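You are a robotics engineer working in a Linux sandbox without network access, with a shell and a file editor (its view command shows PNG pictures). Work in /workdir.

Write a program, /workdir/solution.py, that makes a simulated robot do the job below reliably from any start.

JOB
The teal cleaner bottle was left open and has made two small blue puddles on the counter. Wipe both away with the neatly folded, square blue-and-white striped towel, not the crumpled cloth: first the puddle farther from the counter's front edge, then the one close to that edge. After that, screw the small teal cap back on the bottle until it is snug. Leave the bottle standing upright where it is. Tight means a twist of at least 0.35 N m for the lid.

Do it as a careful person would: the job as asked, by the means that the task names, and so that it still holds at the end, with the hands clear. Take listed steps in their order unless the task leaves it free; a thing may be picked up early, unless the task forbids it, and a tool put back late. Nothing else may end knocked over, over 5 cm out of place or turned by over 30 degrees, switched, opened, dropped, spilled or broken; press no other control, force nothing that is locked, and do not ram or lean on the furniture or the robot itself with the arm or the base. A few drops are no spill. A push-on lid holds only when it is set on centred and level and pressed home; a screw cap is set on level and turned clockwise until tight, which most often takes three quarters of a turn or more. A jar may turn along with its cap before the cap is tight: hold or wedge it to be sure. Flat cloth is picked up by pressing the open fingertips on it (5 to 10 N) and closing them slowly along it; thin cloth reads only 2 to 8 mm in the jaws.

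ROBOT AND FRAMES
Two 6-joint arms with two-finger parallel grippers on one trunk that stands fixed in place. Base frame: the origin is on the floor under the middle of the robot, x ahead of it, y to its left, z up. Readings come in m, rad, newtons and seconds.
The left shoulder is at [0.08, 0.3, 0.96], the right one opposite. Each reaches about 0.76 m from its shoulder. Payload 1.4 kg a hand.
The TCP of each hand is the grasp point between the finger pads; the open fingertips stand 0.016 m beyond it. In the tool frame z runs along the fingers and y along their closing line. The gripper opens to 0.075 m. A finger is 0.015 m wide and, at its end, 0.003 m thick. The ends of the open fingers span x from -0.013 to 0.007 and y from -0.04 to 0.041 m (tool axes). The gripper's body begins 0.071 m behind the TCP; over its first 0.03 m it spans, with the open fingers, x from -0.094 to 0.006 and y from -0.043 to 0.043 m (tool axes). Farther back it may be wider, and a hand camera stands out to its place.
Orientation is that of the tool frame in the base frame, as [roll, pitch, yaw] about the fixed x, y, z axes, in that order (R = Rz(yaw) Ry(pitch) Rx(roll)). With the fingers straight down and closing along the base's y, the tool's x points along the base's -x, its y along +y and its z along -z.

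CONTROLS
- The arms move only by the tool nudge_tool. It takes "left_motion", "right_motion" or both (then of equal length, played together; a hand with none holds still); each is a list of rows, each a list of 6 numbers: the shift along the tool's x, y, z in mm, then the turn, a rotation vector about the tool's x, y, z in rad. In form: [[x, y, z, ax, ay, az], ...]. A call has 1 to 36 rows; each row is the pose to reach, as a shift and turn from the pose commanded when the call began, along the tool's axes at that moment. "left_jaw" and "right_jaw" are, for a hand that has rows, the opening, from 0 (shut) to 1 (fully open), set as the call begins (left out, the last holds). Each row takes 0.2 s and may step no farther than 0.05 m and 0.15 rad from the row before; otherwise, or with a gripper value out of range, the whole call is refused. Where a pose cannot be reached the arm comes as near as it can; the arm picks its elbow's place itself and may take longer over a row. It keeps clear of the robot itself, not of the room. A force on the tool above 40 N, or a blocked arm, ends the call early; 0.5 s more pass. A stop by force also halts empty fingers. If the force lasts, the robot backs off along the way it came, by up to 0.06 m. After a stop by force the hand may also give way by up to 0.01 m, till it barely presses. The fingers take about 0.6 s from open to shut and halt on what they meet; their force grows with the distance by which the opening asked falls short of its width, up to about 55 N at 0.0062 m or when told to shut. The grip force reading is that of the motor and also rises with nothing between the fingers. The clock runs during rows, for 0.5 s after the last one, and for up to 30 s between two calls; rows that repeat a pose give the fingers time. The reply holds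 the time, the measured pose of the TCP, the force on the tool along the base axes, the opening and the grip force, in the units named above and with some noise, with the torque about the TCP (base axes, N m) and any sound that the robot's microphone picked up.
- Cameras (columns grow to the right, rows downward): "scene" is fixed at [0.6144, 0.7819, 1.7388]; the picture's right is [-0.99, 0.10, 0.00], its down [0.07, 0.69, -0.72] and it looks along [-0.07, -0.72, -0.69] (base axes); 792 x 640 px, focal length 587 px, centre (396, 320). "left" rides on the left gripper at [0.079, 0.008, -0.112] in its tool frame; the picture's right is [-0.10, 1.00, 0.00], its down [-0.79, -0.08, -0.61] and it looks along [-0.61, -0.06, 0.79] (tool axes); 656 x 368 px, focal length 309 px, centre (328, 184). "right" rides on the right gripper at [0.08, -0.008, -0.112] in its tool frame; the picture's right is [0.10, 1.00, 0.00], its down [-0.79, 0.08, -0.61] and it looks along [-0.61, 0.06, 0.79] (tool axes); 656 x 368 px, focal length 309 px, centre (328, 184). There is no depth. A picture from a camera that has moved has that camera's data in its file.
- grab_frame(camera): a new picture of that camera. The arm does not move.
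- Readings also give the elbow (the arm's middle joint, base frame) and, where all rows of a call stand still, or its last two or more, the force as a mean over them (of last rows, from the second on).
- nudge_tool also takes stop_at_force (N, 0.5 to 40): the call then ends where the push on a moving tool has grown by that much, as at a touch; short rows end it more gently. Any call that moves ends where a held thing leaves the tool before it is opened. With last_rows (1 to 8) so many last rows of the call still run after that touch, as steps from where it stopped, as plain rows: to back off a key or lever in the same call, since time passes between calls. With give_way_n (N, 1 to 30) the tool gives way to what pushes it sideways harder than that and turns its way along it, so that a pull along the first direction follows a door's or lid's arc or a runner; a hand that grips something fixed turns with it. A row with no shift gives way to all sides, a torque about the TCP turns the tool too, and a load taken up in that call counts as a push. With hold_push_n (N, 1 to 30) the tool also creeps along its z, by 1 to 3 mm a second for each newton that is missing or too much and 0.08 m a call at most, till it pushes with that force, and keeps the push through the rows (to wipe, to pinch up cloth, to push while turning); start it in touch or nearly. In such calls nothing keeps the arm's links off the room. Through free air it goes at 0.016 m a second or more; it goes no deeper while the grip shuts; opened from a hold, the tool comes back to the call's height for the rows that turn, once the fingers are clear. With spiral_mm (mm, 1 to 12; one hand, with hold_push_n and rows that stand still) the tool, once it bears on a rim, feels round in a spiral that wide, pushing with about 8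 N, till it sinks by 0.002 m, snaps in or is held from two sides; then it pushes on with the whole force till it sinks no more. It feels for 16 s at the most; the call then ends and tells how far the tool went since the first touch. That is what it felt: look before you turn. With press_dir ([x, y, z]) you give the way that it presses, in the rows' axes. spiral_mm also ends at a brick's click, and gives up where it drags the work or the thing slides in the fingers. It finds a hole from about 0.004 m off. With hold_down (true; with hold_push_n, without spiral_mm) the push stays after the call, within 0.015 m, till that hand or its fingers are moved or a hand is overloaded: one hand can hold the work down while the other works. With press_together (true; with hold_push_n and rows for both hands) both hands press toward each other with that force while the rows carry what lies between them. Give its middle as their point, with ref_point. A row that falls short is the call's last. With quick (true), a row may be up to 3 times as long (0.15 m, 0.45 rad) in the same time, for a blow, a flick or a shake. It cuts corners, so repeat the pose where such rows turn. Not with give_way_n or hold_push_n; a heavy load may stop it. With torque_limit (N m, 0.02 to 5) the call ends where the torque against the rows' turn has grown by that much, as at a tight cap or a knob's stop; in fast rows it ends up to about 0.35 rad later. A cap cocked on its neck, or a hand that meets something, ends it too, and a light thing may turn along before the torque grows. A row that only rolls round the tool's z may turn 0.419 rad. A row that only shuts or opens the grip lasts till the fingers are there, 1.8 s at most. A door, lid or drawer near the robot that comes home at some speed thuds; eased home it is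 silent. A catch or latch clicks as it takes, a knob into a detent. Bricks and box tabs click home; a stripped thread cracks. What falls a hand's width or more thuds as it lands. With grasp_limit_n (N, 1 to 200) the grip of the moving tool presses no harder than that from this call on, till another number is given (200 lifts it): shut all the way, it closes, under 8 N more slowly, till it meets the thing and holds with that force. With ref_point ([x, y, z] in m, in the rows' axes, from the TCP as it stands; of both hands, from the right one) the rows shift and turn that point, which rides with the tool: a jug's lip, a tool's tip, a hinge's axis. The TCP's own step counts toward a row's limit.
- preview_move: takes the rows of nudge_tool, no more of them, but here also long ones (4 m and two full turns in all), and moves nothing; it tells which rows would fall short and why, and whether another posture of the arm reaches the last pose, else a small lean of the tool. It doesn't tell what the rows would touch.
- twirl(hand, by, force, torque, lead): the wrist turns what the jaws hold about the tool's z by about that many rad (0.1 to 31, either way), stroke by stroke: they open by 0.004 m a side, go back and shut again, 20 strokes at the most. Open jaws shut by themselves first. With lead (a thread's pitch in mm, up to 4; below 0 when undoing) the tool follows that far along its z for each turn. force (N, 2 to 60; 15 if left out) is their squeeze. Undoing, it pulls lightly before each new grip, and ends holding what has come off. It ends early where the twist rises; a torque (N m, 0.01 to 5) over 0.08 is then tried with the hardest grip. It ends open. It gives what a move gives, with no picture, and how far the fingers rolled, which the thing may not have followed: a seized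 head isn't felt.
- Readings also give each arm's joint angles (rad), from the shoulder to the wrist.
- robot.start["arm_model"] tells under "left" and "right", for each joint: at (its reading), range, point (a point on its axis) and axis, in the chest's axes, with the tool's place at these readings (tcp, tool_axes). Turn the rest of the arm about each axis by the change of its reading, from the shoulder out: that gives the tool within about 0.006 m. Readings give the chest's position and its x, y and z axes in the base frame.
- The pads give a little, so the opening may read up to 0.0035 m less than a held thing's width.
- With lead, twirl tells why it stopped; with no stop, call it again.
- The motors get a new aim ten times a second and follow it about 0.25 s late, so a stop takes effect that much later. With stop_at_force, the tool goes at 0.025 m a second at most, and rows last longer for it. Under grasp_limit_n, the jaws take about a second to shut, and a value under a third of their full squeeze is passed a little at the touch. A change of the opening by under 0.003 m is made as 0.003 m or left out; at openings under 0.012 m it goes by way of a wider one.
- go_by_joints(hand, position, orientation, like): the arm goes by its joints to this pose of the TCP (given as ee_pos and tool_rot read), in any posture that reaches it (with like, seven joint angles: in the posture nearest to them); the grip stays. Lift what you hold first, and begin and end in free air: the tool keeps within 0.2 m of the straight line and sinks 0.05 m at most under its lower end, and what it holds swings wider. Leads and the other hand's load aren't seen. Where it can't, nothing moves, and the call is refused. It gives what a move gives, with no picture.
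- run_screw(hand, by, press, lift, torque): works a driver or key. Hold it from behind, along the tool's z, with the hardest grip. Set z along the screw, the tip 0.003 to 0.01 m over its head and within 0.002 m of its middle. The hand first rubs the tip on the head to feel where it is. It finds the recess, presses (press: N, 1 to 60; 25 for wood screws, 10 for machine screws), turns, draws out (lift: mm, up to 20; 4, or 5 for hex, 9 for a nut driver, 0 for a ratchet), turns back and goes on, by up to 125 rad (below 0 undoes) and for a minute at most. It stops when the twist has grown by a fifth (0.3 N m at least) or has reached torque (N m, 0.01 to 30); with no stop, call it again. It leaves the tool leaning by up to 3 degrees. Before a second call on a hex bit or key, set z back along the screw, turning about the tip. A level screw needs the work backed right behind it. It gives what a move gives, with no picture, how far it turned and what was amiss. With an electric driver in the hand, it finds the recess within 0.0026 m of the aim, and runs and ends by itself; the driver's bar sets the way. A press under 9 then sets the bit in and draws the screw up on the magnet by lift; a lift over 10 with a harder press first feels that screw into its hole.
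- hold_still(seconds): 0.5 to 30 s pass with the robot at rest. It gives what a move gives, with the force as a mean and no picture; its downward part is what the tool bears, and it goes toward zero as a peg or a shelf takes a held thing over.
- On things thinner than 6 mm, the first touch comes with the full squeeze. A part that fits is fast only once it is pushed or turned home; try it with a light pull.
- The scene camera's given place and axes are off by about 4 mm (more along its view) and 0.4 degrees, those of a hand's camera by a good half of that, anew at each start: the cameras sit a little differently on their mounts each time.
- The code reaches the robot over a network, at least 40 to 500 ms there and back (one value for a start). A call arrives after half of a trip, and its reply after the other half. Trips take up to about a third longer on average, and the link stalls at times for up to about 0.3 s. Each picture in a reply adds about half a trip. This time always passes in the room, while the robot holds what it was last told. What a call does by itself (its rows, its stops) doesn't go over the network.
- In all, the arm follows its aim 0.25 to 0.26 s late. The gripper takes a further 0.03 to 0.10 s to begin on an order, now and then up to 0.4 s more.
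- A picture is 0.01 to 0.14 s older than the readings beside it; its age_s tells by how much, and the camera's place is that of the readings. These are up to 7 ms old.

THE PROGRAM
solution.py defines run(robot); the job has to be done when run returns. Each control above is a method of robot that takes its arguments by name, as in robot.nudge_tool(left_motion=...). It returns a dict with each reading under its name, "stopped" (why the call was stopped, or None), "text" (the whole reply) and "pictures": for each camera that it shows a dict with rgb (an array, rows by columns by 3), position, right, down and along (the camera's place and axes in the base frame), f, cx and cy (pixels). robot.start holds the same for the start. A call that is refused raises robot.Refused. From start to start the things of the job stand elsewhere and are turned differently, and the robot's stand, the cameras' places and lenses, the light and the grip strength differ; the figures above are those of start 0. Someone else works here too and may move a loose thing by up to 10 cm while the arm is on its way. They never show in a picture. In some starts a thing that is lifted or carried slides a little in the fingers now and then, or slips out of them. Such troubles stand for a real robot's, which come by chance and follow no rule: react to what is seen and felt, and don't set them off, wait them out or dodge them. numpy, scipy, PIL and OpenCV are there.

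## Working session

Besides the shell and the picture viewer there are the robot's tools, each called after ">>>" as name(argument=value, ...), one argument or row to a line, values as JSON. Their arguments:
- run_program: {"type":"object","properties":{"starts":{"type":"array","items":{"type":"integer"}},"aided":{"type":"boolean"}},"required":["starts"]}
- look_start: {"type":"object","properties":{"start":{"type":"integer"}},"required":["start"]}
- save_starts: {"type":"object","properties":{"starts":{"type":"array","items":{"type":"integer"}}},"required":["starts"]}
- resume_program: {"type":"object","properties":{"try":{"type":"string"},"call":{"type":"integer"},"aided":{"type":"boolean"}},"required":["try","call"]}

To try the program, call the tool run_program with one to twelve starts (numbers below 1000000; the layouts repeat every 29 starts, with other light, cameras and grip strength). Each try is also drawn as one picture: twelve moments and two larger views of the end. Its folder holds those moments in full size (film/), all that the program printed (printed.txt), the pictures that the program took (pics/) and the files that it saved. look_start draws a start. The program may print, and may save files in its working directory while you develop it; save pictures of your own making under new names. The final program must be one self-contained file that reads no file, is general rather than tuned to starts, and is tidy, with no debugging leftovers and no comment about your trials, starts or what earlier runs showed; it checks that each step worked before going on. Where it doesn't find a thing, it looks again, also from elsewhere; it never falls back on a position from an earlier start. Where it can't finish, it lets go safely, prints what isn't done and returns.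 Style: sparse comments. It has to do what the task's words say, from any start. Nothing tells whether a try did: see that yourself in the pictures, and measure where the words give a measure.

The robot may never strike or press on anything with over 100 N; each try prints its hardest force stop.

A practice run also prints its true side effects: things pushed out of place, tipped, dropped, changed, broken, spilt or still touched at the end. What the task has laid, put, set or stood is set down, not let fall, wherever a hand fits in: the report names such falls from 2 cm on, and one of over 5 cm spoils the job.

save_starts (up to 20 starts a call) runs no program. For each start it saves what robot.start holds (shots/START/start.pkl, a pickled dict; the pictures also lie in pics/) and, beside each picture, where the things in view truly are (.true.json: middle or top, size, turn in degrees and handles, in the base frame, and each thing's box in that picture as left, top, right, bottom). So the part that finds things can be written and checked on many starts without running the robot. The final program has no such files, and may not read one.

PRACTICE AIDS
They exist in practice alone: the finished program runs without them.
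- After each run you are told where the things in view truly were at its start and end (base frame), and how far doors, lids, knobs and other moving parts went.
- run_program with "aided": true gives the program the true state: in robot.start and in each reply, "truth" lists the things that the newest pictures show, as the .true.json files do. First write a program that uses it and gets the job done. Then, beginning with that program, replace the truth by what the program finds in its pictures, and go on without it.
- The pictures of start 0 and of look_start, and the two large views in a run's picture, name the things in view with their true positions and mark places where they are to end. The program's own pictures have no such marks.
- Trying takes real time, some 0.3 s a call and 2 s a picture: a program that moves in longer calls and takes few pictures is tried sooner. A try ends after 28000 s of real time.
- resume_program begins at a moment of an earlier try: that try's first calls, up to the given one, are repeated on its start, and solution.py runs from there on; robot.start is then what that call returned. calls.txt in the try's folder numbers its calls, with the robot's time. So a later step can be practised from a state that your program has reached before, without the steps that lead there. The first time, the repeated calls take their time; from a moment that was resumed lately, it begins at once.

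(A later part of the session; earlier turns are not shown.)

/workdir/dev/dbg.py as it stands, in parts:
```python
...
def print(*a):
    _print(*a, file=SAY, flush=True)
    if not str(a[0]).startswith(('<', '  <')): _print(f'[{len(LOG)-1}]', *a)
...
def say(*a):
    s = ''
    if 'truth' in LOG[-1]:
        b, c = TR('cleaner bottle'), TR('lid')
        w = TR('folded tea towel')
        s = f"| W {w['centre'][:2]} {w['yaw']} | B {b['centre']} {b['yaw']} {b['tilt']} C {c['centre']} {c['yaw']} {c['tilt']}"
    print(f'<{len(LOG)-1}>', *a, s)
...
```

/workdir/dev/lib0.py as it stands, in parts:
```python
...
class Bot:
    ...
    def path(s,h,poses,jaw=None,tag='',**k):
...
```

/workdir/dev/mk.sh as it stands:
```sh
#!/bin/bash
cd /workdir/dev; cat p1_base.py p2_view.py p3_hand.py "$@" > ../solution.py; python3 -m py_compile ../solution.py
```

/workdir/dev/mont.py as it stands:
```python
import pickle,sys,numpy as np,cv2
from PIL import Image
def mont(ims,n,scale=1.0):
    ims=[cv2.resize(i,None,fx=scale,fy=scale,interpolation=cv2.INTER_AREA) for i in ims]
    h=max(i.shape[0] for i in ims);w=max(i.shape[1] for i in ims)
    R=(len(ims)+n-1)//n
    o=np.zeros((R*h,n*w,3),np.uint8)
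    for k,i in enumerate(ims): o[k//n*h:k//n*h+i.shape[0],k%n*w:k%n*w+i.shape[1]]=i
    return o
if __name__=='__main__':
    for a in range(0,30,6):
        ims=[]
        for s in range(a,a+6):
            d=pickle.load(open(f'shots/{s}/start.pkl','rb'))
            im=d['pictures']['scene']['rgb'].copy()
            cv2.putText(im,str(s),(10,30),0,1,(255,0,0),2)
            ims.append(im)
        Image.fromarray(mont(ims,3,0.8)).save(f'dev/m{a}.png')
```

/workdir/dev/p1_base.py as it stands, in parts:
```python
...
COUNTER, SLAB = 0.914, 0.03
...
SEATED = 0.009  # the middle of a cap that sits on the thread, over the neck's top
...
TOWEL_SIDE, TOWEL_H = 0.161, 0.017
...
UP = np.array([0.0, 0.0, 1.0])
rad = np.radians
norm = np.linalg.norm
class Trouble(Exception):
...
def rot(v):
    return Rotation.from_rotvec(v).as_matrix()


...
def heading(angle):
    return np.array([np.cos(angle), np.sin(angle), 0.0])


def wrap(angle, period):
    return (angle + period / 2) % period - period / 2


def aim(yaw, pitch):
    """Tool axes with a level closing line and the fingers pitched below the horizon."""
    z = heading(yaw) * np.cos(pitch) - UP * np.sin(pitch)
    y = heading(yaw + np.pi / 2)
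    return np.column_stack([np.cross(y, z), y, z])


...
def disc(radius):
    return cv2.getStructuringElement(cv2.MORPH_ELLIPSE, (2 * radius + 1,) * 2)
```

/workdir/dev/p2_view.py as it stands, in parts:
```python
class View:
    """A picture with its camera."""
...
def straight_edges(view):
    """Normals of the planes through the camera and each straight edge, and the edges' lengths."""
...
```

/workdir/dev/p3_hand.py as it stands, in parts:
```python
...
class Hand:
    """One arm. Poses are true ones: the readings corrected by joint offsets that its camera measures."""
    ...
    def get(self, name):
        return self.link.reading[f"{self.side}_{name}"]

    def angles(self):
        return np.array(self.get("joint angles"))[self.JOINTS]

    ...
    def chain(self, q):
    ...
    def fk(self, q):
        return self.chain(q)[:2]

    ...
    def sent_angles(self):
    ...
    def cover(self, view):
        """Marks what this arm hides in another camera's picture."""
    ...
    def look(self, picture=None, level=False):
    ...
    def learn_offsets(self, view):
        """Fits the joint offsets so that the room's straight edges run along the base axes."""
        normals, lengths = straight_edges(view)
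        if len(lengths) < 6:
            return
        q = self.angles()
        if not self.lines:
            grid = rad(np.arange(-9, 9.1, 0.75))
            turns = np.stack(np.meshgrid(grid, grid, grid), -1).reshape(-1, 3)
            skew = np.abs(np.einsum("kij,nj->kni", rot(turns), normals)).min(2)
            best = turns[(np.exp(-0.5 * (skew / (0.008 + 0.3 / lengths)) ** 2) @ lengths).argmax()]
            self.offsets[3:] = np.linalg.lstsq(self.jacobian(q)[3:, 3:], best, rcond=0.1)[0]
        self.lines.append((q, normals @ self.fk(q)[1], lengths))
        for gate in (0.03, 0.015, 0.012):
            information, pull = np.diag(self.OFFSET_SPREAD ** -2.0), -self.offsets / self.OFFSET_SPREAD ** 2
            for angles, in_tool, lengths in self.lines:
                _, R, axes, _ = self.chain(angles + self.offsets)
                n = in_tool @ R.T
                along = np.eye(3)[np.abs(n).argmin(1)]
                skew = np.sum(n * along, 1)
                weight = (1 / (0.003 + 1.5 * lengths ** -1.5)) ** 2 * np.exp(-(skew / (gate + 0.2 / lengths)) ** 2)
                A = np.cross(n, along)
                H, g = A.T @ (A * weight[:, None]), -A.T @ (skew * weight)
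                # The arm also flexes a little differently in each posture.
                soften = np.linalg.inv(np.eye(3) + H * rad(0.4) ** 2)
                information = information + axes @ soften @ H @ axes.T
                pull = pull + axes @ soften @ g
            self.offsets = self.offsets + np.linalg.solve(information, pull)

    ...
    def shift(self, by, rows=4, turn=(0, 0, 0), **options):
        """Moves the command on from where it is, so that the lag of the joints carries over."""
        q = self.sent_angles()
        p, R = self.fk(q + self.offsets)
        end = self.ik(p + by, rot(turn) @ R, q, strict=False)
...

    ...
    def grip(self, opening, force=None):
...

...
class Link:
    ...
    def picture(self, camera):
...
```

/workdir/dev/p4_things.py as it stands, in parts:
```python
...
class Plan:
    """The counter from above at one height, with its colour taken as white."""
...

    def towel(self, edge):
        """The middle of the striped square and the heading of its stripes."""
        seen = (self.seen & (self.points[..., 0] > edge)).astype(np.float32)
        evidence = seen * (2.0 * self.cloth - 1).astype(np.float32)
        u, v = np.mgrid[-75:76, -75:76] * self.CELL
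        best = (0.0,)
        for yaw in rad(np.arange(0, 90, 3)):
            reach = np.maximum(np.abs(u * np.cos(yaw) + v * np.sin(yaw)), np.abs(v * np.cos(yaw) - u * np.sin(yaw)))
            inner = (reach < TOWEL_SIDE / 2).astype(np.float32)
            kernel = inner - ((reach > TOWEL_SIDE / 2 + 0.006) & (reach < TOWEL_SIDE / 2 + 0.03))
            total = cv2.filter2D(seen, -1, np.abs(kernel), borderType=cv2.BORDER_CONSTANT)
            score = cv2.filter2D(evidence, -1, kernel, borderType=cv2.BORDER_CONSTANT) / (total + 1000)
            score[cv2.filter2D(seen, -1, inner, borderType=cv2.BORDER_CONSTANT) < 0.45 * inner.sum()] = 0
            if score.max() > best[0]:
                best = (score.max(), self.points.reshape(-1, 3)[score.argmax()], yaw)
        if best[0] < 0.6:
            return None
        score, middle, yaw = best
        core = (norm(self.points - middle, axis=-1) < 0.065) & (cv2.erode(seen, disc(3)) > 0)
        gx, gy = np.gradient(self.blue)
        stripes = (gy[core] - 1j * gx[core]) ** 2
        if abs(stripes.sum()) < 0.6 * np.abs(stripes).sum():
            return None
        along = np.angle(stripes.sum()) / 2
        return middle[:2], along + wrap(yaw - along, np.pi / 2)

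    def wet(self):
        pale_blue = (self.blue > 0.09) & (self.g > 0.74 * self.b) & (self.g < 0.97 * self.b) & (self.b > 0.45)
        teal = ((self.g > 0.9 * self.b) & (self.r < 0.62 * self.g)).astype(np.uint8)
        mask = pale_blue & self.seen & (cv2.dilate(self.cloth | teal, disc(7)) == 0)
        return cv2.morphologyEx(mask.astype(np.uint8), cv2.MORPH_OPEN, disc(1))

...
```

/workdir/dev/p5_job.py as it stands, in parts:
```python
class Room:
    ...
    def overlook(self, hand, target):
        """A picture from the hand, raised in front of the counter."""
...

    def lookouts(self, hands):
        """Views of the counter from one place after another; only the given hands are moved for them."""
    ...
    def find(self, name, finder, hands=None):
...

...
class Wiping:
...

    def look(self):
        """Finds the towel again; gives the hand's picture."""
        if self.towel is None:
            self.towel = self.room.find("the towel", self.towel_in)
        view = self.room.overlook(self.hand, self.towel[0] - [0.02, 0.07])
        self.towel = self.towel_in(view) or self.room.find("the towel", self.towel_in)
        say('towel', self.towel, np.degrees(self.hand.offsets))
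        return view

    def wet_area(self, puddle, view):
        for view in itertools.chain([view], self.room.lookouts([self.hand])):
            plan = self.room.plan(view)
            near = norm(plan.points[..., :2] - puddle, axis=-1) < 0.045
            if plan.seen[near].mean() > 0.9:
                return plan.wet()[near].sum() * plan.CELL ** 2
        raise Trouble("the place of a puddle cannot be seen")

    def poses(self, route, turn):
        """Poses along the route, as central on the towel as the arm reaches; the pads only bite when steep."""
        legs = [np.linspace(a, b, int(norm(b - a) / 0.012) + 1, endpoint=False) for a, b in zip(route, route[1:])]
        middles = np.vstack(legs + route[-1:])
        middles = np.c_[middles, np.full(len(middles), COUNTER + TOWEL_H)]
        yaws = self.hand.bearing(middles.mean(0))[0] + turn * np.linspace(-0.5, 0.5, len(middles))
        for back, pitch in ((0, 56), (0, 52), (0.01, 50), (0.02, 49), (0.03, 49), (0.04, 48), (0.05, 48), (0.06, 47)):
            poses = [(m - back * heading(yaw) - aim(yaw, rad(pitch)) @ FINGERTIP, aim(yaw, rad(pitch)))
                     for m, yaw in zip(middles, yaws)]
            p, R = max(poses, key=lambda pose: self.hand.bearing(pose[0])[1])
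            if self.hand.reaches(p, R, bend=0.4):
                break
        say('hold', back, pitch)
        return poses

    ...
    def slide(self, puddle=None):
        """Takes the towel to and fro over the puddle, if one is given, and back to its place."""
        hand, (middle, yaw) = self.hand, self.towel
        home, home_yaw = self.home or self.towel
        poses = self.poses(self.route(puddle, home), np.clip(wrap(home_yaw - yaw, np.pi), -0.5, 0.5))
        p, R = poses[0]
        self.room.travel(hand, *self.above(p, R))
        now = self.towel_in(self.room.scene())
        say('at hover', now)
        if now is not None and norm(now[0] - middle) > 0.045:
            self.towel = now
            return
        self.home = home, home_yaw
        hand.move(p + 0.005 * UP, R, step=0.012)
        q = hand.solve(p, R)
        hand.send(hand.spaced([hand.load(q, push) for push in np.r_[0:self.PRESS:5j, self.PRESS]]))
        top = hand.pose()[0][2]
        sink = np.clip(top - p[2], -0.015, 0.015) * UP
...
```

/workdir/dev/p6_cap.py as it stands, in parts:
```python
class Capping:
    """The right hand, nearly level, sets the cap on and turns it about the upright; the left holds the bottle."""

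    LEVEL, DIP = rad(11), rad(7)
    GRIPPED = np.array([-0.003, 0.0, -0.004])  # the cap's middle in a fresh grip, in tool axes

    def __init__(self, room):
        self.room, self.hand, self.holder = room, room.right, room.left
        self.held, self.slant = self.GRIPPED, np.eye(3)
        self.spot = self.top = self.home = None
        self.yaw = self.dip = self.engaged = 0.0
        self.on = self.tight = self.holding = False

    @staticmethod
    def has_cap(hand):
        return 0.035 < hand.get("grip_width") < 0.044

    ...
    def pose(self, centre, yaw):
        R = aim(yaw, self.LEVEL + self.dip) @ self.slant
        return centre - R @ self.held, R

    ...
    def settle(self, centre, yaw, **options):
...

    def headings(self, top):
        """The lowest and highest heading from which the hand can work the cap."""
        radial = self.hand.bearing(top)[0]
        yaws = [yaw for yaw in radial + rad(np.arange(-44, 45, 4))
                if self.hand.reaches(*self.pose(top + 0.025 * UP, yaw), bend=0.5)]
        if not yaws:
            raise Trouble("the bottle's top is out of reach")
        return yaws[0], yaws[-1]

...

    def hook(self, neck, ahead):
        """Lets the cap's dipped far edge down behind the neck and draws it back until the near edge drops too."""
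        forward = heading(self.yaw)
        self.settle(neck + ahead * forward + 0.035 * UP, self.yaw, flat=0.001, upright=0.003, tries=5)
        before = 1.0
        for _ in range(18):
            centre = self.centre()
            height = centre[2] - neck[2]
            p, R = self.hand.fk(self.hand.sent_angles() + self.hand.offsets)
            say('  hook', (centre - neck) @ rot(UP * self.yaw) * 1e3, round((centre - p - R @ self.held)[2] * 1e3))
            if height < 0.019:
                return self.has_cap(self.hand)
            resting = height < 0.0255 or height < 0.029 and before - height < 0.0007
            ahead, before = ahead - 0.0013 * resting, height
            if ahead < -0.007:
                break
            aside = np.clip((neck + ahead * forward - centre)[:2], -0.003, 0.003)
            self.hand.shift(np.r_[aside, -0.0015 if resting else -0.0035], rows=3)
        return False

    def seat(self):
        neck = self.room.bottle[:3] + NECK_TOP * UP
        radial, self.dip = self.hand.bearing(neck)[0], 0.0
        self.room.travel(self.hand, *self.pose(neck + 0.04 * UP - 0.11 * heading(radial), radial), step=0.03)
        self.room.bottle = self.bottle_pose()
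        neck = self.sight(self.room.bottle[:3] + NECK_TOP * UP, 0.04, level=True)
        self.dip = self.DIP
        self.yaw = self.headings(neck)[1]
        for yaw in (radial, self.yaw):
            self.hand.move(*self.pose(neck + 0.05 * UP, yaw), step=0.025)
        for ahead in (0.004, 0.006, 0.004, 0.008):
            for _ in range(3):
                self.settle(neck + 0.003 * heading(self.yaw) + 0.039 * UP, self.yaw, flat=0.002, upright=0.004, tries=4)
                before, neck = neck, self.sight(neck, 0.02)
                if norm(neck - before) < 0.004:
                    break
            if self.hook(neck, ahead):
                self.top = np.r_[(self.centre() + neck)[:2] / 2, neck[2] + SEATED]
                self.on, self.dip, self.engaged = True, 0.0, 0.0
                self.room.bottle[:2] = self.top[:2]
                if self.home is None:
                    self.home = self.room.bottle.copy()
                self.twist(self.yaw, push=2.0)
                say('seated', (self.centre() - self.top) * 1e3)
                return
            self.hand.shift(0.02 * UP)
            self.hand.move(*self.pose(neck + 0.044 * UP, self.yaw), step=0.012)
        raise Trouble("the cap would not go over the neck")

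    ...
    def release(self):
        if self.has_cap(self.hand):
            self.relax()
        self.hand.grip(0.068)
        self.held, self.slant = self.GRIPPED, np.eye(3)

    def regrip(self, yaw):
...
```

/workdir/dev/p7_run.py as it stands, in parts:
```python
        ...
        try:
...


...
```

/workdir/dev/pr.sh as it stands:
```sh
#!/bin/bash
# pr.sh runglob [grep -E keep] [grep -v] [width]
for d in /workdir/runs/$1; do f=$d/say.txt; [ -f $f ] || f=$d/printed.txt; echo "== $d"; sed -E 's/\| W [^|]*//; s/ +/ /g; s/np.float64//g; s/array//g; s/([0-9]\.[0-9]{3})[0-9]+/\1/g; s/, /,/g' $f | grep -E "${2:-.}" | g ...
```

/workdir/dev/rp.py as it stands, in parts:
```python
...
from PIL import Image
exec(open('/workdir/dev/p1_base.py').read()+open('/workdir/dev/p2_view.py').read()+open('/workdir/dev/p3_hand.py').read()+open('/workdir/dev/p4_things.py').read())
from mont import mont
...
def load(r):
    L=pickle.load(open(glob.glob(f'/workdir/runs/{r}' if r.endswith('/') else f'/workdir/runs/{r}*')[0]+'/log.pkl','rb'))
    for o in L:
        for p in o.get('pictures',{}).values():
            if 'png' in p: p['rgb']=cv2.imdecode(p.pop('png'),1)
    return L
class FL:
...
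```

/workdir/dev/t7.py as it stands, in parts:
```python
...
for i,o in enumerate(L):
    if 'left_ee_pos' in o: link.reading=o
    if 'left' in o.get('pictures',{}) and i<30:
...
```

View /workdir/runs/020_start18/film.png

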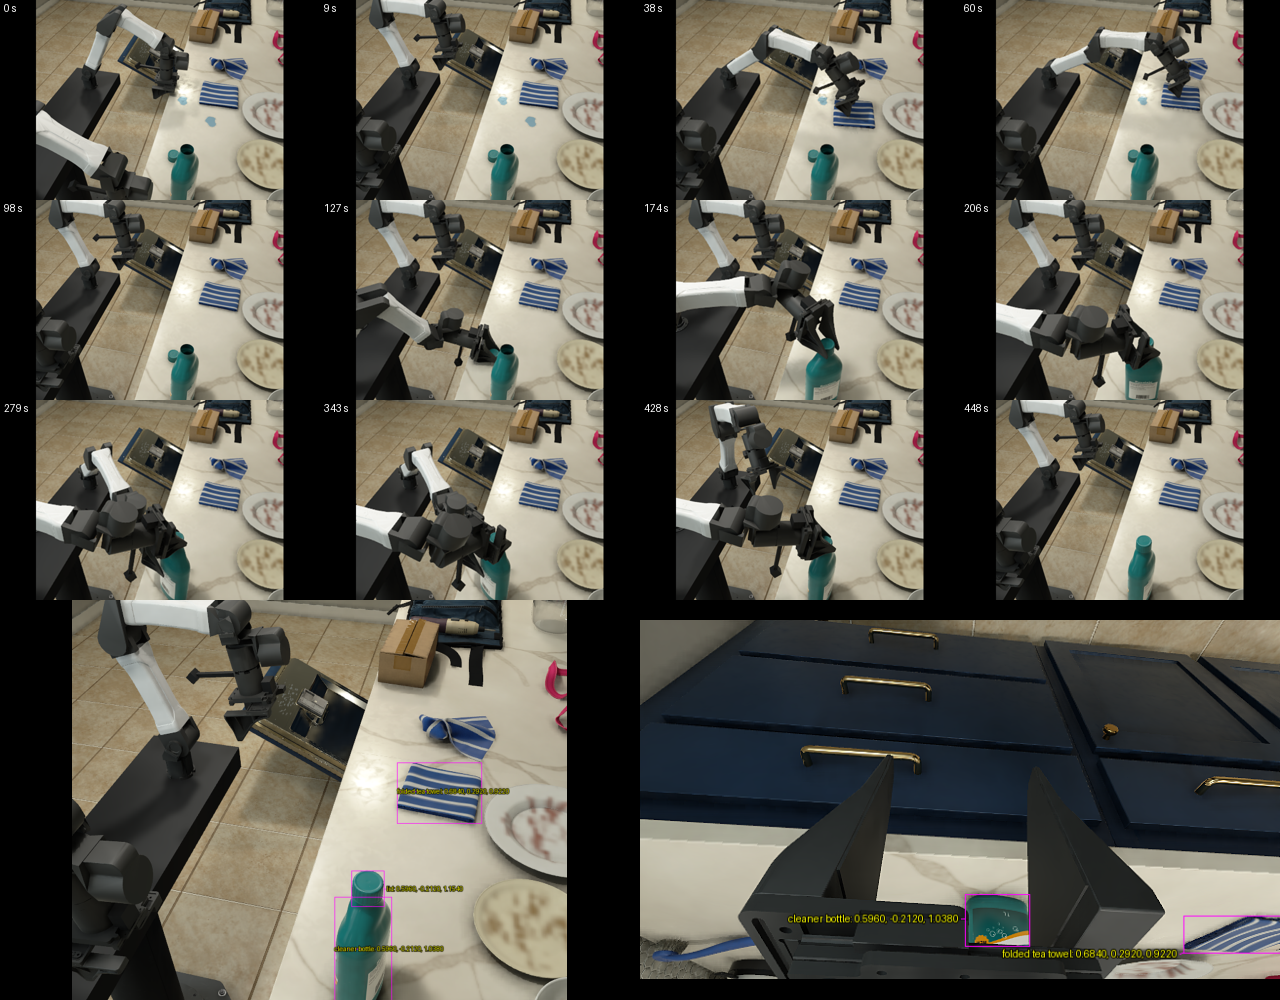

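```bash
cd /workdir/dev; cat > ed.py <<'E'
class F:
    def __init__(s,n): s.n=n; s.s=open(n).read()
    def rep(s,a,b,count=1):
        assert s.s.count(a)==count,(s.s.count(a),a)
        s.s=s.s.replace(a,b); return s
    def between(s,a,b,new):
        i=s.s.index(a);j=s.s.index(b,i) if b else len(s.s)
        s.s=s.s[:i]+new+s.s[j:]; return s
    def save(s): open(s.n,'w').write(s.s)
E
cat > t14.py <<'E'
from rp import *
import rp,os,re
src=open('p4_things.py').read().replace("        if best[0] < 0.6:\n            return None\n","        if best[0] < 0.3:\n            return None\n").replace("        if abs(stripes.sum()) < 0.6 * np.abs(stripes).sum():\n            return None\n","").replace("return middle[:2], along + wrap(yaw - along, np.pi / 2)","return middle[:2], score, abs(stripes.sum())/np.abs(stripes).sum()").replace("def towel(self, edge):","def towel(self, edge, avoid=None):").replace("            if score.max() > best[0]:","            if avoid is not None: score[norm(self.points[...,:2]-avoid,axis=-1)<0.13]=0\n            if score.max() > best[0]:")
exec(src)
for d in sorted(glob.glob('/workdir/runs/020*')):
    L=load(os.path.basename(d)+'/');link=FL(L[0]);H=[Hand(link,'left'),Hand(link,'right')]
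    T={x['name']:x for x in L[0]['truth']};tw=np.array(T['folded tea towel']['centre'][:2]);edge=tw[0]-0.223
    out=os.path.basename(d)[4:]
    H[0].look(L[0]['pictures']['left'],level=True)
    n=0
    for i,o in enumerate(L[:14]):
        if 'left_ee_pos' in o: link.reading=o
        for c,pic in o.get('pictures',{}).items():
            if i<7 or c=='right': continue
            if c=='scene':
                v=View(pic);[h.cover(v) for h in H]
            else: v=H[0].look(pic,level=True)
            P=Plan(v,COUNTER+TOWEL_H/2)
            a=P.towel(edge);b=P.towel(edge,tw)
            f=lambda a:'-' if a is None else f"{a[1]:.2f}/{a[2]:.2f}"+('' if norm(a[0]-tw)<0.04 else 'x')
            out+=f" | {c[0]}{i} {f(a)} {f(b)}"
    print(out)
E
python3 t14.py
```

```text
start14 | s7 0.79/0.98 0.52/0.56x | s8 0.79/0.98 0.52/0.55x | l10 0.64/0.98 0.37/0.69x | s12 0.81/0.97 0.63/0.86x
start15 | s7 0.77/0.99 0.48/0.14x | s8 0.77/0.99 0.49/0.14x | l10 0.71/0.99 0.45/0.66x | s12 0.79/0.99 -
start16 | s7 0.83/0.99 0.76/0.83x | s8 0.83/0.99 0.76/0.84x | l10 0.71/0.99 0.45/0.64x | s12 0.81/0.99 0.76/0.85x
start17 | s7 0.79/0.99 0.69/0.69x | s8 0.79/0.99 0.69/0.69x | l10 0.65/0.99 0.37/0.68x | s12 0.69/0.69x 0.69/0.69x
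start18 | s7 0.77/0.98 0.51/0.55x | s8 0.77/0.98 0.51/0.55x | l10 0.63/0.99 0.41/0.66x | s12 0.78/0.98 0.52/0.72x
start19 | s7 0.79/0.99 - | s8 0.79/0.99 - | l10 0.61/0.98 - | s12 0.78/0.99 -
start22 | s7 0.74/0.98 0.48/0.32x | s8 0.74/0.98 0.48/0.34x | l10 0.63/0.98 0.42/0.66x | s12 0.76/0.98 0.42/0.79x
start3 | s7 0.78/0.98 0.53/0.38x | s8 0.79/0.98 0.53/0.38x | l10 0.70/0.98 0.43/0.64x | s12 0.81/0.98 0.34/0.43x
start6 | s7 0.77/0.98 0.44/0.32x | s8 0.77/0.98 0.45/0.32x | l10 0.63/0.99 0.31/0.67x | s12 0.79/0.97 -
start7 | s7 0.77/0.98 0.53/0.43x | s8 0.77/0.98 0.53/0.43x | l10 0.64/0.99 0.31/0.68x | s12 0.78/0.97 0.58/0.78x
start8 | s7 0.76/0.97 0.53/0.24x | s10 0.78/0.97 0.53/0.26x | s11 0.79/0.97 0.53/0.27x | l13 0.79/0.99 0.50/0.61x
start9 | s7 0.79/0.99 0.60/0.64x | s8 0.79/0.99 0.60/0.64x | l10 0.62/0.98 - | s12 0.78/0.99 0.58/0.62x
```

```bash
cd /workdir/dev; python3 - <<'E'
from ed import F
f=F('p4_things.py')
f.between("        best = (0.0,)\n        for yaw in rad(np.arange(0, 90, 3)):","    def wet(self):",'''        yaws, scores = rad(np.arange(0, 90, 3)), []
        for yaw in yaws:
            reach = np.maximum(np.abs(u * np.cos(yaw) + v * np.sin(yaw)), np.abs(v * np.cos(yaw) - u * np.sin(yaw)))
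            inner = (reach < TOWEL_SIDE / 2).astype(np.float32)
            kernel = inner - ((reach > TOWEL_SIDE / 2 + 0.006) & (reach < TOWEL_SIDE / 2 + 0.03))
            match, total, shown = (cv2.filter2D(layer, -1, k, borderType=cv2.BORDER_CONSTANT)
                                   for layer, k in ((evidence, kernel), (seen, np.abs(kernel)), (seen, inner)))
            scores.append(match / (total + 1000) * (shown > 0.45 * inner.sum()))
        score, best_yaw = np.max(scores, 0), yaws[np.argmax(scores, 0)]
        gx, gy = np.gradient(self.blue)
        while score.max() > 0.55:
            peak = np.unravel_index(score.argmax(), score.shape)
            distance = norm(self.points - self.points[peak], axis=-1)
            stripes = (gy - 1j * gx)[(distance < 0.065) & (cv2.erode(seen, disc(3)) > 0)] ** 2
            # A crumpled cloth has stripes too, but not straight ones.
            if abs(stripes.sum()) > 0.92 * np.abs(stripes).sum():
                along = np.angle(stripes.sum()) / 2
                return self.points[peak][:2], along + wrap(best_yaw[peak] - along, np.pi / 2)
            score[distance < 0.1] = 0
        return None

''').save()
f=F('p5_job.py')
f.rep("if now is not None and norm(now[0] - middle) > 0.045:","if now is not None and 0.045 < norm(now[0] - middle) < 0.16:").save()
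f=F('p6_cap.py')
f.rep("    LEVEL, DIP = rad(11), rad(7)\n","    LEVEL, DIP = rad(11), rad(7)\n    FLATTER = rot([0.0, rad(-6), 0.0])  # reaches farther than the pitch that the counter allows\n")
f.rep("self.LEVEL + self.dip","self.LEVEL - self.dip")
f.rep("""        self.hand.grip(0.068)
        self.held, self.slant = self.GRIPPED, np.eye(3)
""","""        self.hand.grip(0.068)
        self.held, self.slant = self.GRIPPED, self.FLATTER
""")
f.rep("self.pose(top + 0.025 * UP, yaw), bend=0.5)]","self.pose(top + 0.012 * UP, yaw), bend=0.5)]")
f.between("    def hook(self","    def seat(",'''    def hook(self, neck, short):
        """Lets the cap's dipped near edge down before the neck and eases it on until the far edge drops too."""
        forward = heading(self.yaw)
        self.settle(neck - short * forward + 0.035 * UP, self.yaw, flat=0.001, upright=0.003, tries=5)
        before = 1.0
        for _ in range(18):
            centre = self.centre()
            height = centre[2] - neck[2]
            p, R = self.hand.fk(self.hand.sent_angles() + self.hand.offsets)
            say('  hook', (centre - neck) @ rot(UP * self.yaw) * 1e3, round((centre - p - R @ self.held)[2] * 1e3))
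            if height < 0.019:
                return self.has_cap(self.hand)
            resting = height < 0.0255 or height < 0.029 and before - height < 0.0007
            short, before = short - 0.0013 * resting, height
            if short < -0.007:
                break
            aside = np.clip((neck - short * forward - centre)[:2], -0.003, 0.003)
            self.hand.shift(np.r_[aside, -0.0015 if resting else -0.0035], rows=3)
        return False

''')
f.rep("""        self.dip = self.DIP
        self.yaw = self.headings(neck)[1]
""","""        self.yaw, self.dip = self.headings(neck + SEATED * UP)[1], self.DIP
""")
f.rep("for ahead in (0.004, 0.006, 0.004, 0.008):","for short in (0.0045, 0.006, 0.004, 0.008):")
f.rep("self.hook(neck, ahead)","self.hook(neck, short)")
f.rep("neck + 0.003 * heading(self.yaw) + 0.039 * UP","neck - 0.003 * heading(self.yaw) + 0.039 * UP")
f.save()
E
cat > t13.py <<'E'
from rp import *
R=aim(0,rad(11))@rot([0.0, rad(-6), 0.0]);print(np.degrees(np.arcsin(-R[2,2])))
E
python3 t13.py; ./pr.sh '020_start*' 'hook' | awk '/==/{printf "\n%s",$2;next}{printf " %s",$5}' | tr -d ']' | sed 's/\.[0-9]*//g; s#/workdir/runs/##'; echo; ./pr.sh '020_start*' 'wet|Trouble|STOP|TEXT|gripped|left grip' 'XX' 40 | tr '\n' ' ' | sed 's/==/\n/g; s/| B[^<]*//g'
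```

```text
4.999999999999998

020_start14 0 -0 0 -0 0 -0 -0 -0 20 16
020_start15 -0 -1 -0 0 -0 -0 -0 26 21 17
020_start16 0 0 0 -0 0 0 -0 -0 0 24 17
020_start17 0 -0 -0 0 -0 0 11
020_start18 -0 -0 1 0 -0 -0 -0 0 28 24 18
020_start19 0 -0 1 0 -0 -0 -0 0 1 25 18
020_start22 0 -1 0 0 -0 0 24 19 17
020_start3 0 -0 -0 -0 -0 -1 0 -0 18
020_start6
020_start7 0 -0 -1 -0 -0 -0 -0 23 19 16
020_start8 -0 1 1 -0 -0 -0 -0 0 -0 20 17
020_start9

 /workdir/runs/020_start14 <27> wet 0.0 <44> wet 0.0 <59> gripped 0.038 <150> left grip 0.058 [ 2.285 -2.207 4.4 
 /workdir/runs/020_start15 <26> wet 0.0 <42> wet 0.0 <58> gripped 0.038 <125> left grip 0.059 [ 0.007 -2.939 1.5 
 /workdir/runs/020_start16 <27> wet 0.0 <44> wet 0.0 <63> gripped 0.038 <146> left grip 0.057 [2.646 0.044 3.748 
 /workdir/runs/020_start17 <14> wet 14.72 <18> wet 13.120 <22> wet 12.159 <26> wet 11.12 <30> wet 10.399 <37> wet 9.52 <41> wet 9.28 <45> wet 9.0 <49> wet 8.88 <53> wet 7.88 <60> wet 7.439 <64> wet 7.52 <68> wet 7.439 <72> wet 7.88 <76> wet 6.92 <83> wet 7.0 <87> wet 6.879 <91> wet 6.8 <95> wet 6.96 <99> wet 6.8 <114> gripped 0.038 <191> left grip 0.059 [ 3.119 -2.698 5.3 
 /workdir/runs/020_start18 <27> wet 0.0 <44> wet 0.0 <63> gripped 0.037 <153> left grip 0.059 [ 4.469 -0.413 6.4 
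 /workdir/runs/020_start19 <27> wet 0.0 <45> wet 0.0 <63> gripped 0.038 <154> left grip 0.059 [1.351 1.597 1.489  <193> STOP stopped in row 3 (right hand Trouble: the bottle slipped while it was 
 /workdir/runs/020_start22 <27> wet 0.0 <44> wet 0.0 <60> gripped 0.038 <150> left grip 0.059 [ 4.043 -3.386 6.2 
 /workdir/runs/020_start3 <26> wet 0.0 <42> wet 0.0 <57> gripped 0.037 <98> left grip 0.059 [ 1.157 -3.369 4.30 
 /workdir/runs/020_start6 <27> wet 0.0 <44> wet 0.0 <60> gripped 0.038 <27> wet 0.0 <44> wet 0.0 <63> gripped 0.036 <157> left grip 0.057 [ 0.681 -4.385 6.1 
 /workdir/runs/020_start8 <29> wet 0.0 <45> wet 0.0 <60> gripped 0.037 <128> left grip 0.058 [ 0.909 -3.843 6.3 
 /workdir/runs/020_start9 <26> wet 0.0 <42> wet 0.0 <58> gripped 0.038 
```

```bash
cd /workdir/dev; cat > t13.py <<'E'
from rp import *
import os
for d in sorted(glob.glob('/workdir/runs/020*')):
    L=pickle.load(open(d+'/log.pkl','rb'))
    w=[(o['right_grip_width'],o['right_gripper_force']) for o in L if o.get('right_grip_width',1)<0.045 and o['right_grip_width']>0.03]
    print(os.path.basename(d),np.min(w,0),np.max(w,0))
L=load('020_start17')
ims=[L[i]['pictures']['left']['rgb'] for i in (14,99)]
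Image.fromarray(mont(ims,2,1)).save('v.png')
E
python3 t13.py; grep ' towel' ../runs/020_start17/say.txt | sed -E 's/\| W.*//' | sed -n '1p;5p;10p;20p'; grep -h ' gripped' ../runs/020_start7/say.txt
```

```text
020_start14 [ 0.0377 20.9   ] [ 0.0388 45.6   ]
020_start15 [ 0.0372 25.3   ] [ 0.0382 42.5   ]
020_start16 [ 0.0373 22.5   ] [ 0.0383 50.6   ]
020_start17 [ 0.0376 25.2   ] [ 0.0387 44.3   ]
020_start18 [ 0.0375 23.    ] [ 0.0381 42.4   ]
020_start19 [ 0.0373 21.7   ] [ 0.038 40.9  ]
020_start22 [ 0.0377 20.7   ] [ 0.0385 41.8   ]
020_start3 [ 0.0372 22.5   ] [ 0.0379 43.    ]
020_start6 [ 0.038 25.5  ] [ 0.038 26.2  ]
020_start7 [ 0.0366 21.5   ] [ 0.0372 41.2   ]
020_start8 [ 0.0372 20.2   ] [ 0.0381 40.9   ]
020_start9 [ 0.0381 21.7   ] [ 0.0381 22.6   ]
<10> towel (array([0.694, 0.256]), np.float64(0.05235987755982985)) [ 0.1249 -0.0928 -0.0928 -3.6255 -1.0512 -1.1631] 
<26> towel (array([0.706, 0.256]), np.float64(0.05235987755982985)) [ 0.1641 -0.1061 -0.1061 -4.1463 -1.1454 -1.11  ] 
<45> towel (array([0.71 , 0.252]), np.float64(0.05235987755982985)) [ 0.2077 -0.1115 -0.1115 -4.355  -1.2883 -1.1043] 
<83> towel (array([0.714, 0.25 ]), np.float64(0.05235987755982985)) [ 0.2458 -0.1157 -0.1157 -4.5181 -1.4281 -1.0896] 
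<63> gripped 0.0369 | W [0.691, 0.297] -88.0 | B [0.557, -0.335, 1.038] -9.0 0 C [0.55, -0.074, 0.926] -90.0 0
```

View /workdir/dev/v.png

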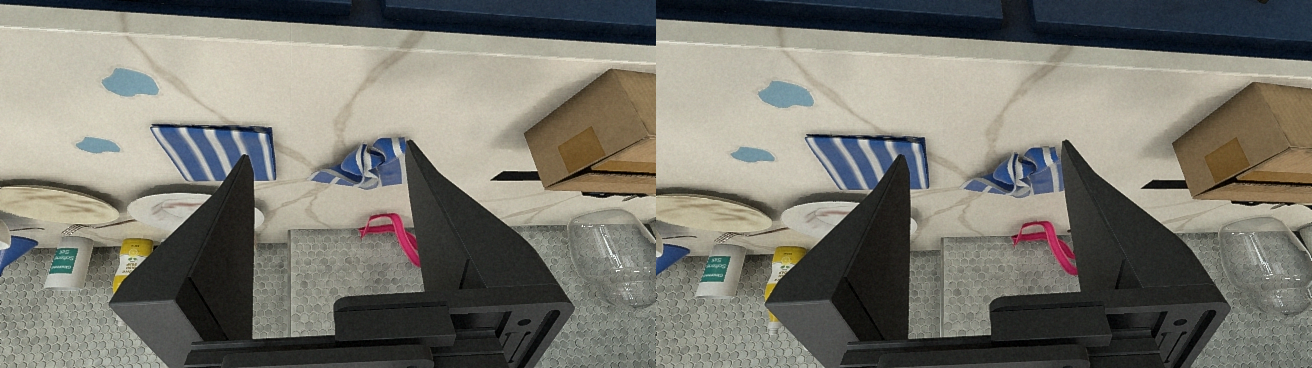

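```bash
cd /workdir/dev; python3 - <<'E'
from ed import F
f=F('p3_hand.py')
f.rep("""        normals, lengths = straight_edges(view)
        if len(lengths) < 6:
            return
        q = self.angles()
""","""        normals, lengths = straight_edges(view)
        q = self.angles()
        if len(lengths) < 6 or any(norm(q - angles) < 0.15 for angles, _, _ in self.lines):
            return
""").save()
f=F('p5_job.py')
f.between("    def look(self):","    def poses(self",'''    def look(self):
        """Raises the hand clear and finds the towel again; gives the hand's picture."""
        if self.towel is None:
            self.towel = self.room.find("the towel", self.towel_in)
        view = self.room.overlook(self.hand, self.towel[0] - [0.02, 0.07])
        self.towel = self.room.find("the towel", self.towel_in, [self.hand])
        say('towel', self.towel, np.degrees(self.hand.offsets))
        return view

    def wet_area(self, puddle, view):
        for view in itertools.chain([view], self.room.lookouts([self.hand])):
            plan = self.room.plan(view)
            near = (norm(plan.points[..., :2] - puddle, axis=-1) < 0.065) & (plan.points[..., 0] > self.room.edge)
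            if plan.seen[near].mean() > 0.85:
                return plan.wet()[near].sum() * plan.CELL ** 2
        raise Trouble("the place of a puddle cannot be seen")

''').save()
f=F('p6_cap.py')
f.rep("return 0.035 < hand.get","return 0.034 < hand.get").save()
E
./mk.sh p4_things.py p5_job.py p6_cap.py p7_run.py noskip.py dbg.py
```

```text
(no output)
```

>>> run_program(
  starts=[6,9,17,28,13,23,24,25,26,27],
  aided=true,
)

```text
start 6: the program ran to its end; ended at 658 s after 382 calls; force stops 0; side effects: none; picture: runs/021_start6/film.png
truly, at the start (base frame, m): folded tea towel middle [0.68, 0.3, 0.922], turned -90.0 degrees; cleaner bottle middle [0.694, -0.213, 1.038], turned 54.0 degrees; lid middle [0.55, -0.08, 0.926], turned -90.0 degrees; utensil drawer middle [0.688, 0.228, 0.727], slid to 0.0 (shut 0.0, open 0.42); towel drawer middle [0.687, -0.44, 0.725], slid to 0.0 (shut 0.0, open 0.42); dish cloth middle [0.702, 0.532, 0.927], its own corners [[0.622, 0.569, 0.915], [0.635, 0.51, 0.916], [0.769, 0.43, 0.915], [0.778, 0.639, 0.915]], 53% lying open; mug middle [0.805, -0.38, 0.961], turned -120.0 degrees
truly, at the end (base frame, m): folded tea towel middle [0.687, 0.286, 0.922], turned -100.0 degrees; cleaner bottle middle [0.691, -0.216, 1.038], turned 56.0 degrees
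truly, parts that move: utensil drawer slides from 0 (shut) to 420 (open) mm: 0 at the start, 0 to 0 on the way, 0 at the end; towel drawer slides from 0 (shut) to 420 (open) mm: 0 at the start, 0 to 0 on the way, 0 at the end
[168] Trouble: the cap would not go over the neck.
[382] Both puddles are wiped and the cap is tight.

start 9: the program ran to its end; ended at 890 s after 550 calls; force stops 0; side effects: none; picture: runs/021_start9/film.png
truly, at the start (base frame, m): folded tea towel middle [0.68, 0.35, 0.922], turned -90.0 degrees; cleaner bottle middle [0.673, -0.148, 1.038], turned 121.0 degrees; lid middle [0.55, -0.03, 0.926], turned -90.0 degrees; utensil drawer middle [0.688, 0.278, 0.727], slid to 0.0 (shut 0.0, open 0.42); towel drawer middle [0.687, -0.39, 0.725], slid to 0.0 (shut 0.0, open 0.42); dish cloth middle [0.702, 0.582, 0.927], its own corners [[0.622, 0.619, 0.915], [0.635, 0.56, 0.916], [0.769, 0.48, 0.915], [0.778, 0.689, 0.915]], 53% lying open
truly, at the end (base frame, m): folded tea towel middle [0.686, 0.348, 0.922], turned -91.0 degrees; cleaner bottle middle [0.678, -0.149, 1.038], turned 116.0 degrees
truly, parts that move: utensil drawer slides from 0 (shut) to 420 (open) mm: 0 at the start, 0 to 0 on the way, 0 at the end; towel drawer slides from 0 (shut) to 420 (open) mm: 0 at the start, 0 to 0 on the way, 0 at the end
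[159] Trouble: the cap would not go over the neck.
[263] Trouble: the cap would not go over the neck.
[550] Both puddles are wiped and the cap is tight.

start 17: the program ran to its end; ended at 425 s after 289 calls; force stops 0; side effects: none; picture: runs/021_start17/film.png
truly, at the start (base frame, m): folded tea towel middle [0.68, 0.25, 0.922], turned -90.0 degrees; cleaner bottle middle [0.679, -0.218, 1.038], turned -143.0 degrees; lid middle [0.55, -0.13, 0.926], turned -90.0 degrees; utensil drawer middle [0.688, 0.178, 0.727], slid to 0.0 (shut 0.0, open 0.42); dish cloth middle [0.702, 0.482, 0.927], its own corners [[0.622, 0.519, 0.915], [0.635, 0.46, 0.916], [0.769, 0.38, 0.915], [0.778, 0.589, 0.915]], 53% lying open; towel drawer middle [0.687, -0.49, 0.725], slid to 0.0 (shut 0.0, open 0.42); mug middle [0.805, -0.43, 0.961], turned -120.0 degrees
truly, at the end (base frame, m): folded tea towel middle [0.685, 0.241, 0.922], turned -98.0 degrees; cleaner bottle middle [0.674, -0.205, 1.038], turned -140.0 degrees
truly, parts that move: utensil drawer slides from 0 (shut) to 420 (open) mm: 0 at the start, 0 to 0 on the way, 0 at the end; towel drawer slides from 0 (shut) to 420 (open) mm: 0 at the start, 0 to 0 on the way, 0 at the end
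[240] Trouble: the bottle slipped while it was moved.
[289] Both puddles are wiped and the cap is tight.

start 28: the program ran to its end; ended at 354 s after 182 calls; force stops 0; side effects: none; picture: runs/021_start28/film.png
truly, at the start (base frame, m): folded tea towel middle [0.68, 0.35, 0.922], turned -90.0 degrees; cleaner bottle middle [0.644, -0.054, 1.038], turned -94.0 degrees; lid middle [0.55, -0.03, 0.926], turned -90.0 degrees; utensil drawer middle [0.688, 0.278, 0.727], slid to 0.0 (shut 0.0, open 0.42); towel drawer middle [0.687, -0.39, 0.725], slid to 0.0 (shut 0.0, open 0.42); dish cloth middle [0.702, 0.582, 0.927], its own corners [[0.622, 0.619, 0.915], [0.635, 0.56, 0.916], [0.769, 0.48, 0.915], [0.778, 0.689, 0.915]], 53% lying open; mug middle [0.805, -0.33, 0.961], turned -120.0 degrees
truly, at the end (base frame, m): folded tea towel middle [0.683, 0.35, 0.922], turned -86.0 degrees; cleaner bottle middle [0.644, -0.054, 1.038], turned -93.0 degrees
truly, parts that move: utensil drawer slides from 0 (shut) to 420 (open) mm: 0 at the start, 0 to 0 on the way, 0 at the end; towel drawer slides from 0 (shut) to 420 (open) mm: 0 at the start, 0 to 0 on the way, 0 at the end
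[103] Trouble: the fingers missed the cap on the bottle.
[122] Trouble: the fingers missed the cap on the bottle.
[141] Trouble: the fingers missed the cap on the bottle.
[160] Trouble: the fingers missed the cap on the bottle.
[177] Trouble: the fingers missed the cap on the bottle.
[182] Not done: screwing the cap tight.

start 13: the program ran to its end; ended at 540 s after 370 calls; force stops 0; side effects: none; picture: runs/021_start13/film.png
truly, at the start (base frame, m): folded tea towel middle [0.73, 0.35, 0.922], turned -90.0 degrees; cleaner bottle middle [0.66, -0.236, 1.038], turned -20.0 degrees; lid middle [0.6, -0.03, 0.926], turned -90.0 degrees; utensil drawer middle [0.738, 0.278, 0.727], slid to 0.0 (shut 0.0, open 0.42); towel drawer middle [0.737, -0.39, 0.725], slid to 0.0 (shut 0.0, open 0.42)
truly, at the end (base frame, m): folded tea towel middle [0.725, 0.352, 0.922], turned -88.0 degrees; cleaner bottle middle [0.653, -0.228, 1.038], turned -23.0 degrees; lid middle [0.653, -0.228, 1.154], turned 49.0 degrees
truly, parts that move: utensil drawer slides from 0 (shut) to 420 (open) mm: 0 at the start, 0 to 0 on the way, 0 at the end; towel drawer slides from 0 (shut) to 420 (open) mm: 0 at the start, 0 to 0 on the way, 0 at the end
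[168] Trouble: the cap would not go over the neck.
[370] Both puddles are wiped and the cap is tight.

start 23: the program ran to its end; ended at 426 s after 251 calls; force stops 0; side effects: none; picture: runs/021_start23/film.png
truly, at the start (base frame, m): folded tea towel middle [0.68, 0.3, 0.922], turned -90.0 degrees; cleaner bottle middle [0.588, -0.193, 1.038], turned 100.0 degrees; lid middle [0.55, -0.08, 0.926], turned -90.0 degrees; utensil drawer middle [0.688, 0.228, 0.727], slid to 0.0 (shut 0.0, open 0.42); towel drawer middle [0.687, -0.44, 0.725], slid to 0.0 (shut 0.0, open 0.42); dish cloth middle [0.702, 0.532, 0.927], its own corners [[0.622, 0.569, 0.915], [0.635, 0.51, 0.916], [0.769, 0.43, 0.915], [0.778, 0.639, 0.915]], 53% lying open
truly, at the end (base frame, m): folded tea towel middle [0.686, 0.293, 0.922], turned -90.0 degrees; cleaner bottle middle [0.577, -0.184, 1.038], turned 107.0 degrees; lid middle [0.577, -0.184, 1.154], turned 66.0 degrees
truly, parts that move: utensil drawer slides from 0 (shut) to 420 (open) mm: 0 at the start, 0 to 0 on the way, 0 at the end; towel drawer slides from 0 (shut) to 420 (open) mm: 0 at the start, 0 to 0 on the way, 0 at the end
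[251] Both puddles are wiped and the cap is tight.

start 24: the program ran to its end; ended at 548 s after 346 calls; force stops 0; side effects: none; picture: runs/021_start24/film.png
truly, at the start (base frame, m): folded tea towel middle [0.68, 0.3, 0.922], turned -90.0 degrees; cleaner bottle middle [0.615, -0.218, 1.038], turned -173.0 degrees; lid middle [0.55, -0.08, 0.926], turned -90.0 degrees; utensil drawer middle [0.688, 0.228, 0.727], slid to 0.0 (shut 0.0, open 0.42); towel drawer middle [0.687, -0.44, 0.725], slid to 0.0 (shut 0.0, open 0.42); dish cloth middle [0.702, 0.532, 0.927], its own corners [[0.622, 0.569, 0.915], [0.635, 0.51, 0.916], [0.769, 0.43, 0.915], [0.778, 0.639, 0.915]], 53% lying open; mug middle [0.805, -0.38, 0.961], turned -120.0 degrees
truly, at the end (base frame, m): folded tea towel middle [0.68, 0.288, 0.922], turned -88.0 degrees; cleaner bottle middle [0.614, -0.207, 1.038], turned -174.0 degrees; lid middle [0.614, -0.207, 1.154], turned 57.0 degrees
truly, parts that move: utensil drawer slides from 0 (shut) to 420 (open) mm: 0 at the start, 0 to 0 on the way, 0 at the end; towel drawer slides from 0 (shut) to 420 (open) mm: 0 at the start, 0 to 0 on the way, 0 at the end
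[306] Trouble: the bottle slipped while it was moved.
[316] Trouble: the right hand cannot reach [ 0.6  -0.03  1.03].
[325] Trouble: the right hand cannot reach [ 0.6  -0.03  1.03].
[334] Trouble: the right hand cannot reach [ 0.6  -0.03  1.03].
[343] Trouble: the right hand cannot reach [ 0.6  -0.03  1.03].
[346] Not done: screwing the cap tight, putting the bottle back.

start 25: the program ran to its end; ended at 338 s after 220 calls; force stops 0; side effects: none; picture: runs/021_start25/film.png
truly, at the start (base frame, m): folded tea towel middle [0.68, 0.3, 0.922], turned -90.0 degrees; cleaner bottle middle [0.532, -0.243, 1.038], turned -114.0 degrees; lid middle [0.55, -0.08, 0.926], turned -90.0 degrees; utensil drawer middle [0.688, 0.228, 0.727], slid to 0.0 (shut 0.0, open 0.42); dish cloth middle [0.702, 0.532, 0.927], its own corners [[0.622, 0.569, 0.915], [0.635, 0.51, 0.916], [0.769, 0.43, 0.915], [0.778, 0.639, 0.915]], 53% lying open; towel drawer middle [0.687, -0.44, 0.725], slid to 0.0 (shut 0.0, open 0.42)
truly, at the end (base frame, m): folded tea towel middle [0.685, 0.297, 0.922], turned -91.0 degrees; cleaner bottle middle [0.525, -0.232, 1.038], turned -119.0 degrees; lid middle [0.525, -0.232, 1.154], turned 50.0 degrees
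truly, parts that move: utensil drawer slides from 0 (shut) to 420 (open) mm: 0 at the start, 0 to 0 on the way, 0 at the end; towel drawer slides from 0 (shut) to 420 (open) mm: 0 at the start, 0 to 0 on the way, 0 at the end
[220] Both puddles are wiped and the cap is tight.

start 26: the program ran to its end; ended at 343 s after 264 calls; force stops 0; side effects: none; picture: runs/021_start26/film.png
truly, at the start (base frame, m): folded tea towel middle [0.68, 0.3, 0.922], turned -90.0 degrees; cleaner bottle middle [0.646, -0.204, 1.038], turned -61.0 degrees; lid middle [0.55, -0.08, 0.926], turned -90.0 degrees; utensil drawer middle [0.688, 0.228, 0.727], slid to 0.0 (shut 0.0, open 0.42); towel drawer middle [0.687, -0.44, 0.725], slid to 0.0 (shut 0.0, open 0.42); dish cloth middle [0.702, 0.532, 0.927], its own corners [[0.622, 0.569, 0.915], [0.635, 0.51, 0.916], [0.769, 0.43, 0.915], [0.778, 0.639, 0.915]], 53% lying open; mug middle [0.805, -0.38, 0.961], turned -120.0 degrees
truly, at the end (base frame, m): folded tea towel middle [0.687, 0.309, 0.922], turned -85.0 degrees; cleaner bottle middle [0.65, -0.198, 1.038], turned -61.0 degrees; lid middle [0.65, -0.198, 1.153], turned 42.0 degrees
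truly, parts that move: utensil drawer slides from 0 (shut) to 420 (open) mm: 0 at the start, 0 to 0 on the way, 0 at the end; towel drawer slides from 0 (shut) to 420 (open) mm: 0 at the start, 0 to 0 on the way, 0 at the end
[264] Both puddles are wiped and the cap is tight.

start 27: the program ran to its end; ended at 578 s after 329 calls; force stops 0; side effects: none; picture: runs/021_start27/film.png
truly, at the start (base frame, m): folded tea towel middle [0.68, 0.3, 0.922], turned -90.0 degrees; cleaner bottle middle [0.648, -0.251, 1.038], turned 69.0 degrees; lid middle [0.55, -0.08, 0.926], turned -90.0 degrees; utensil drawer middle [0.688, 0.228, 0.727], slid to 0.0 (shut 0.0, open 0.42); towel drawer middle [0.687, -0.44, 0.725], slid to 0.0 (shut 0.0, open 0.42); dish cloth middle [0.702, 0.532, 0.927], its own corners [[0.622, 0.569, 0.915], [0.635, 0.51, 0.916], [0.769, 0.43, 0.915], [0.778, 0.639, 0.915]], 53% lying open; mug middle [0.805, -0.38, 0.961], turned -120.0 degrees
truly, at the end (base frame, m): folded tea towel middle [0.683, 0.289, 0.922], turned -102.0 degrees; cleaner bottle middle [0.642, -0.245, 1.038], turned 64.0 degrees; lid middle [0.642, -0.245, 1.154], turned 45.0 degrees
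truly, parts that move: utensil drawer slides from 0 (shut) to 420 (open) mm: 0 at the start, 0 to 0 on the way, 0 at the end; towel drawer slides from 0 (shut) to 420 (open) mm: 0 at the start, 0 to 0 on the way, 0 at the end
[329] Both puddles are wiped and the cap is tight.
```

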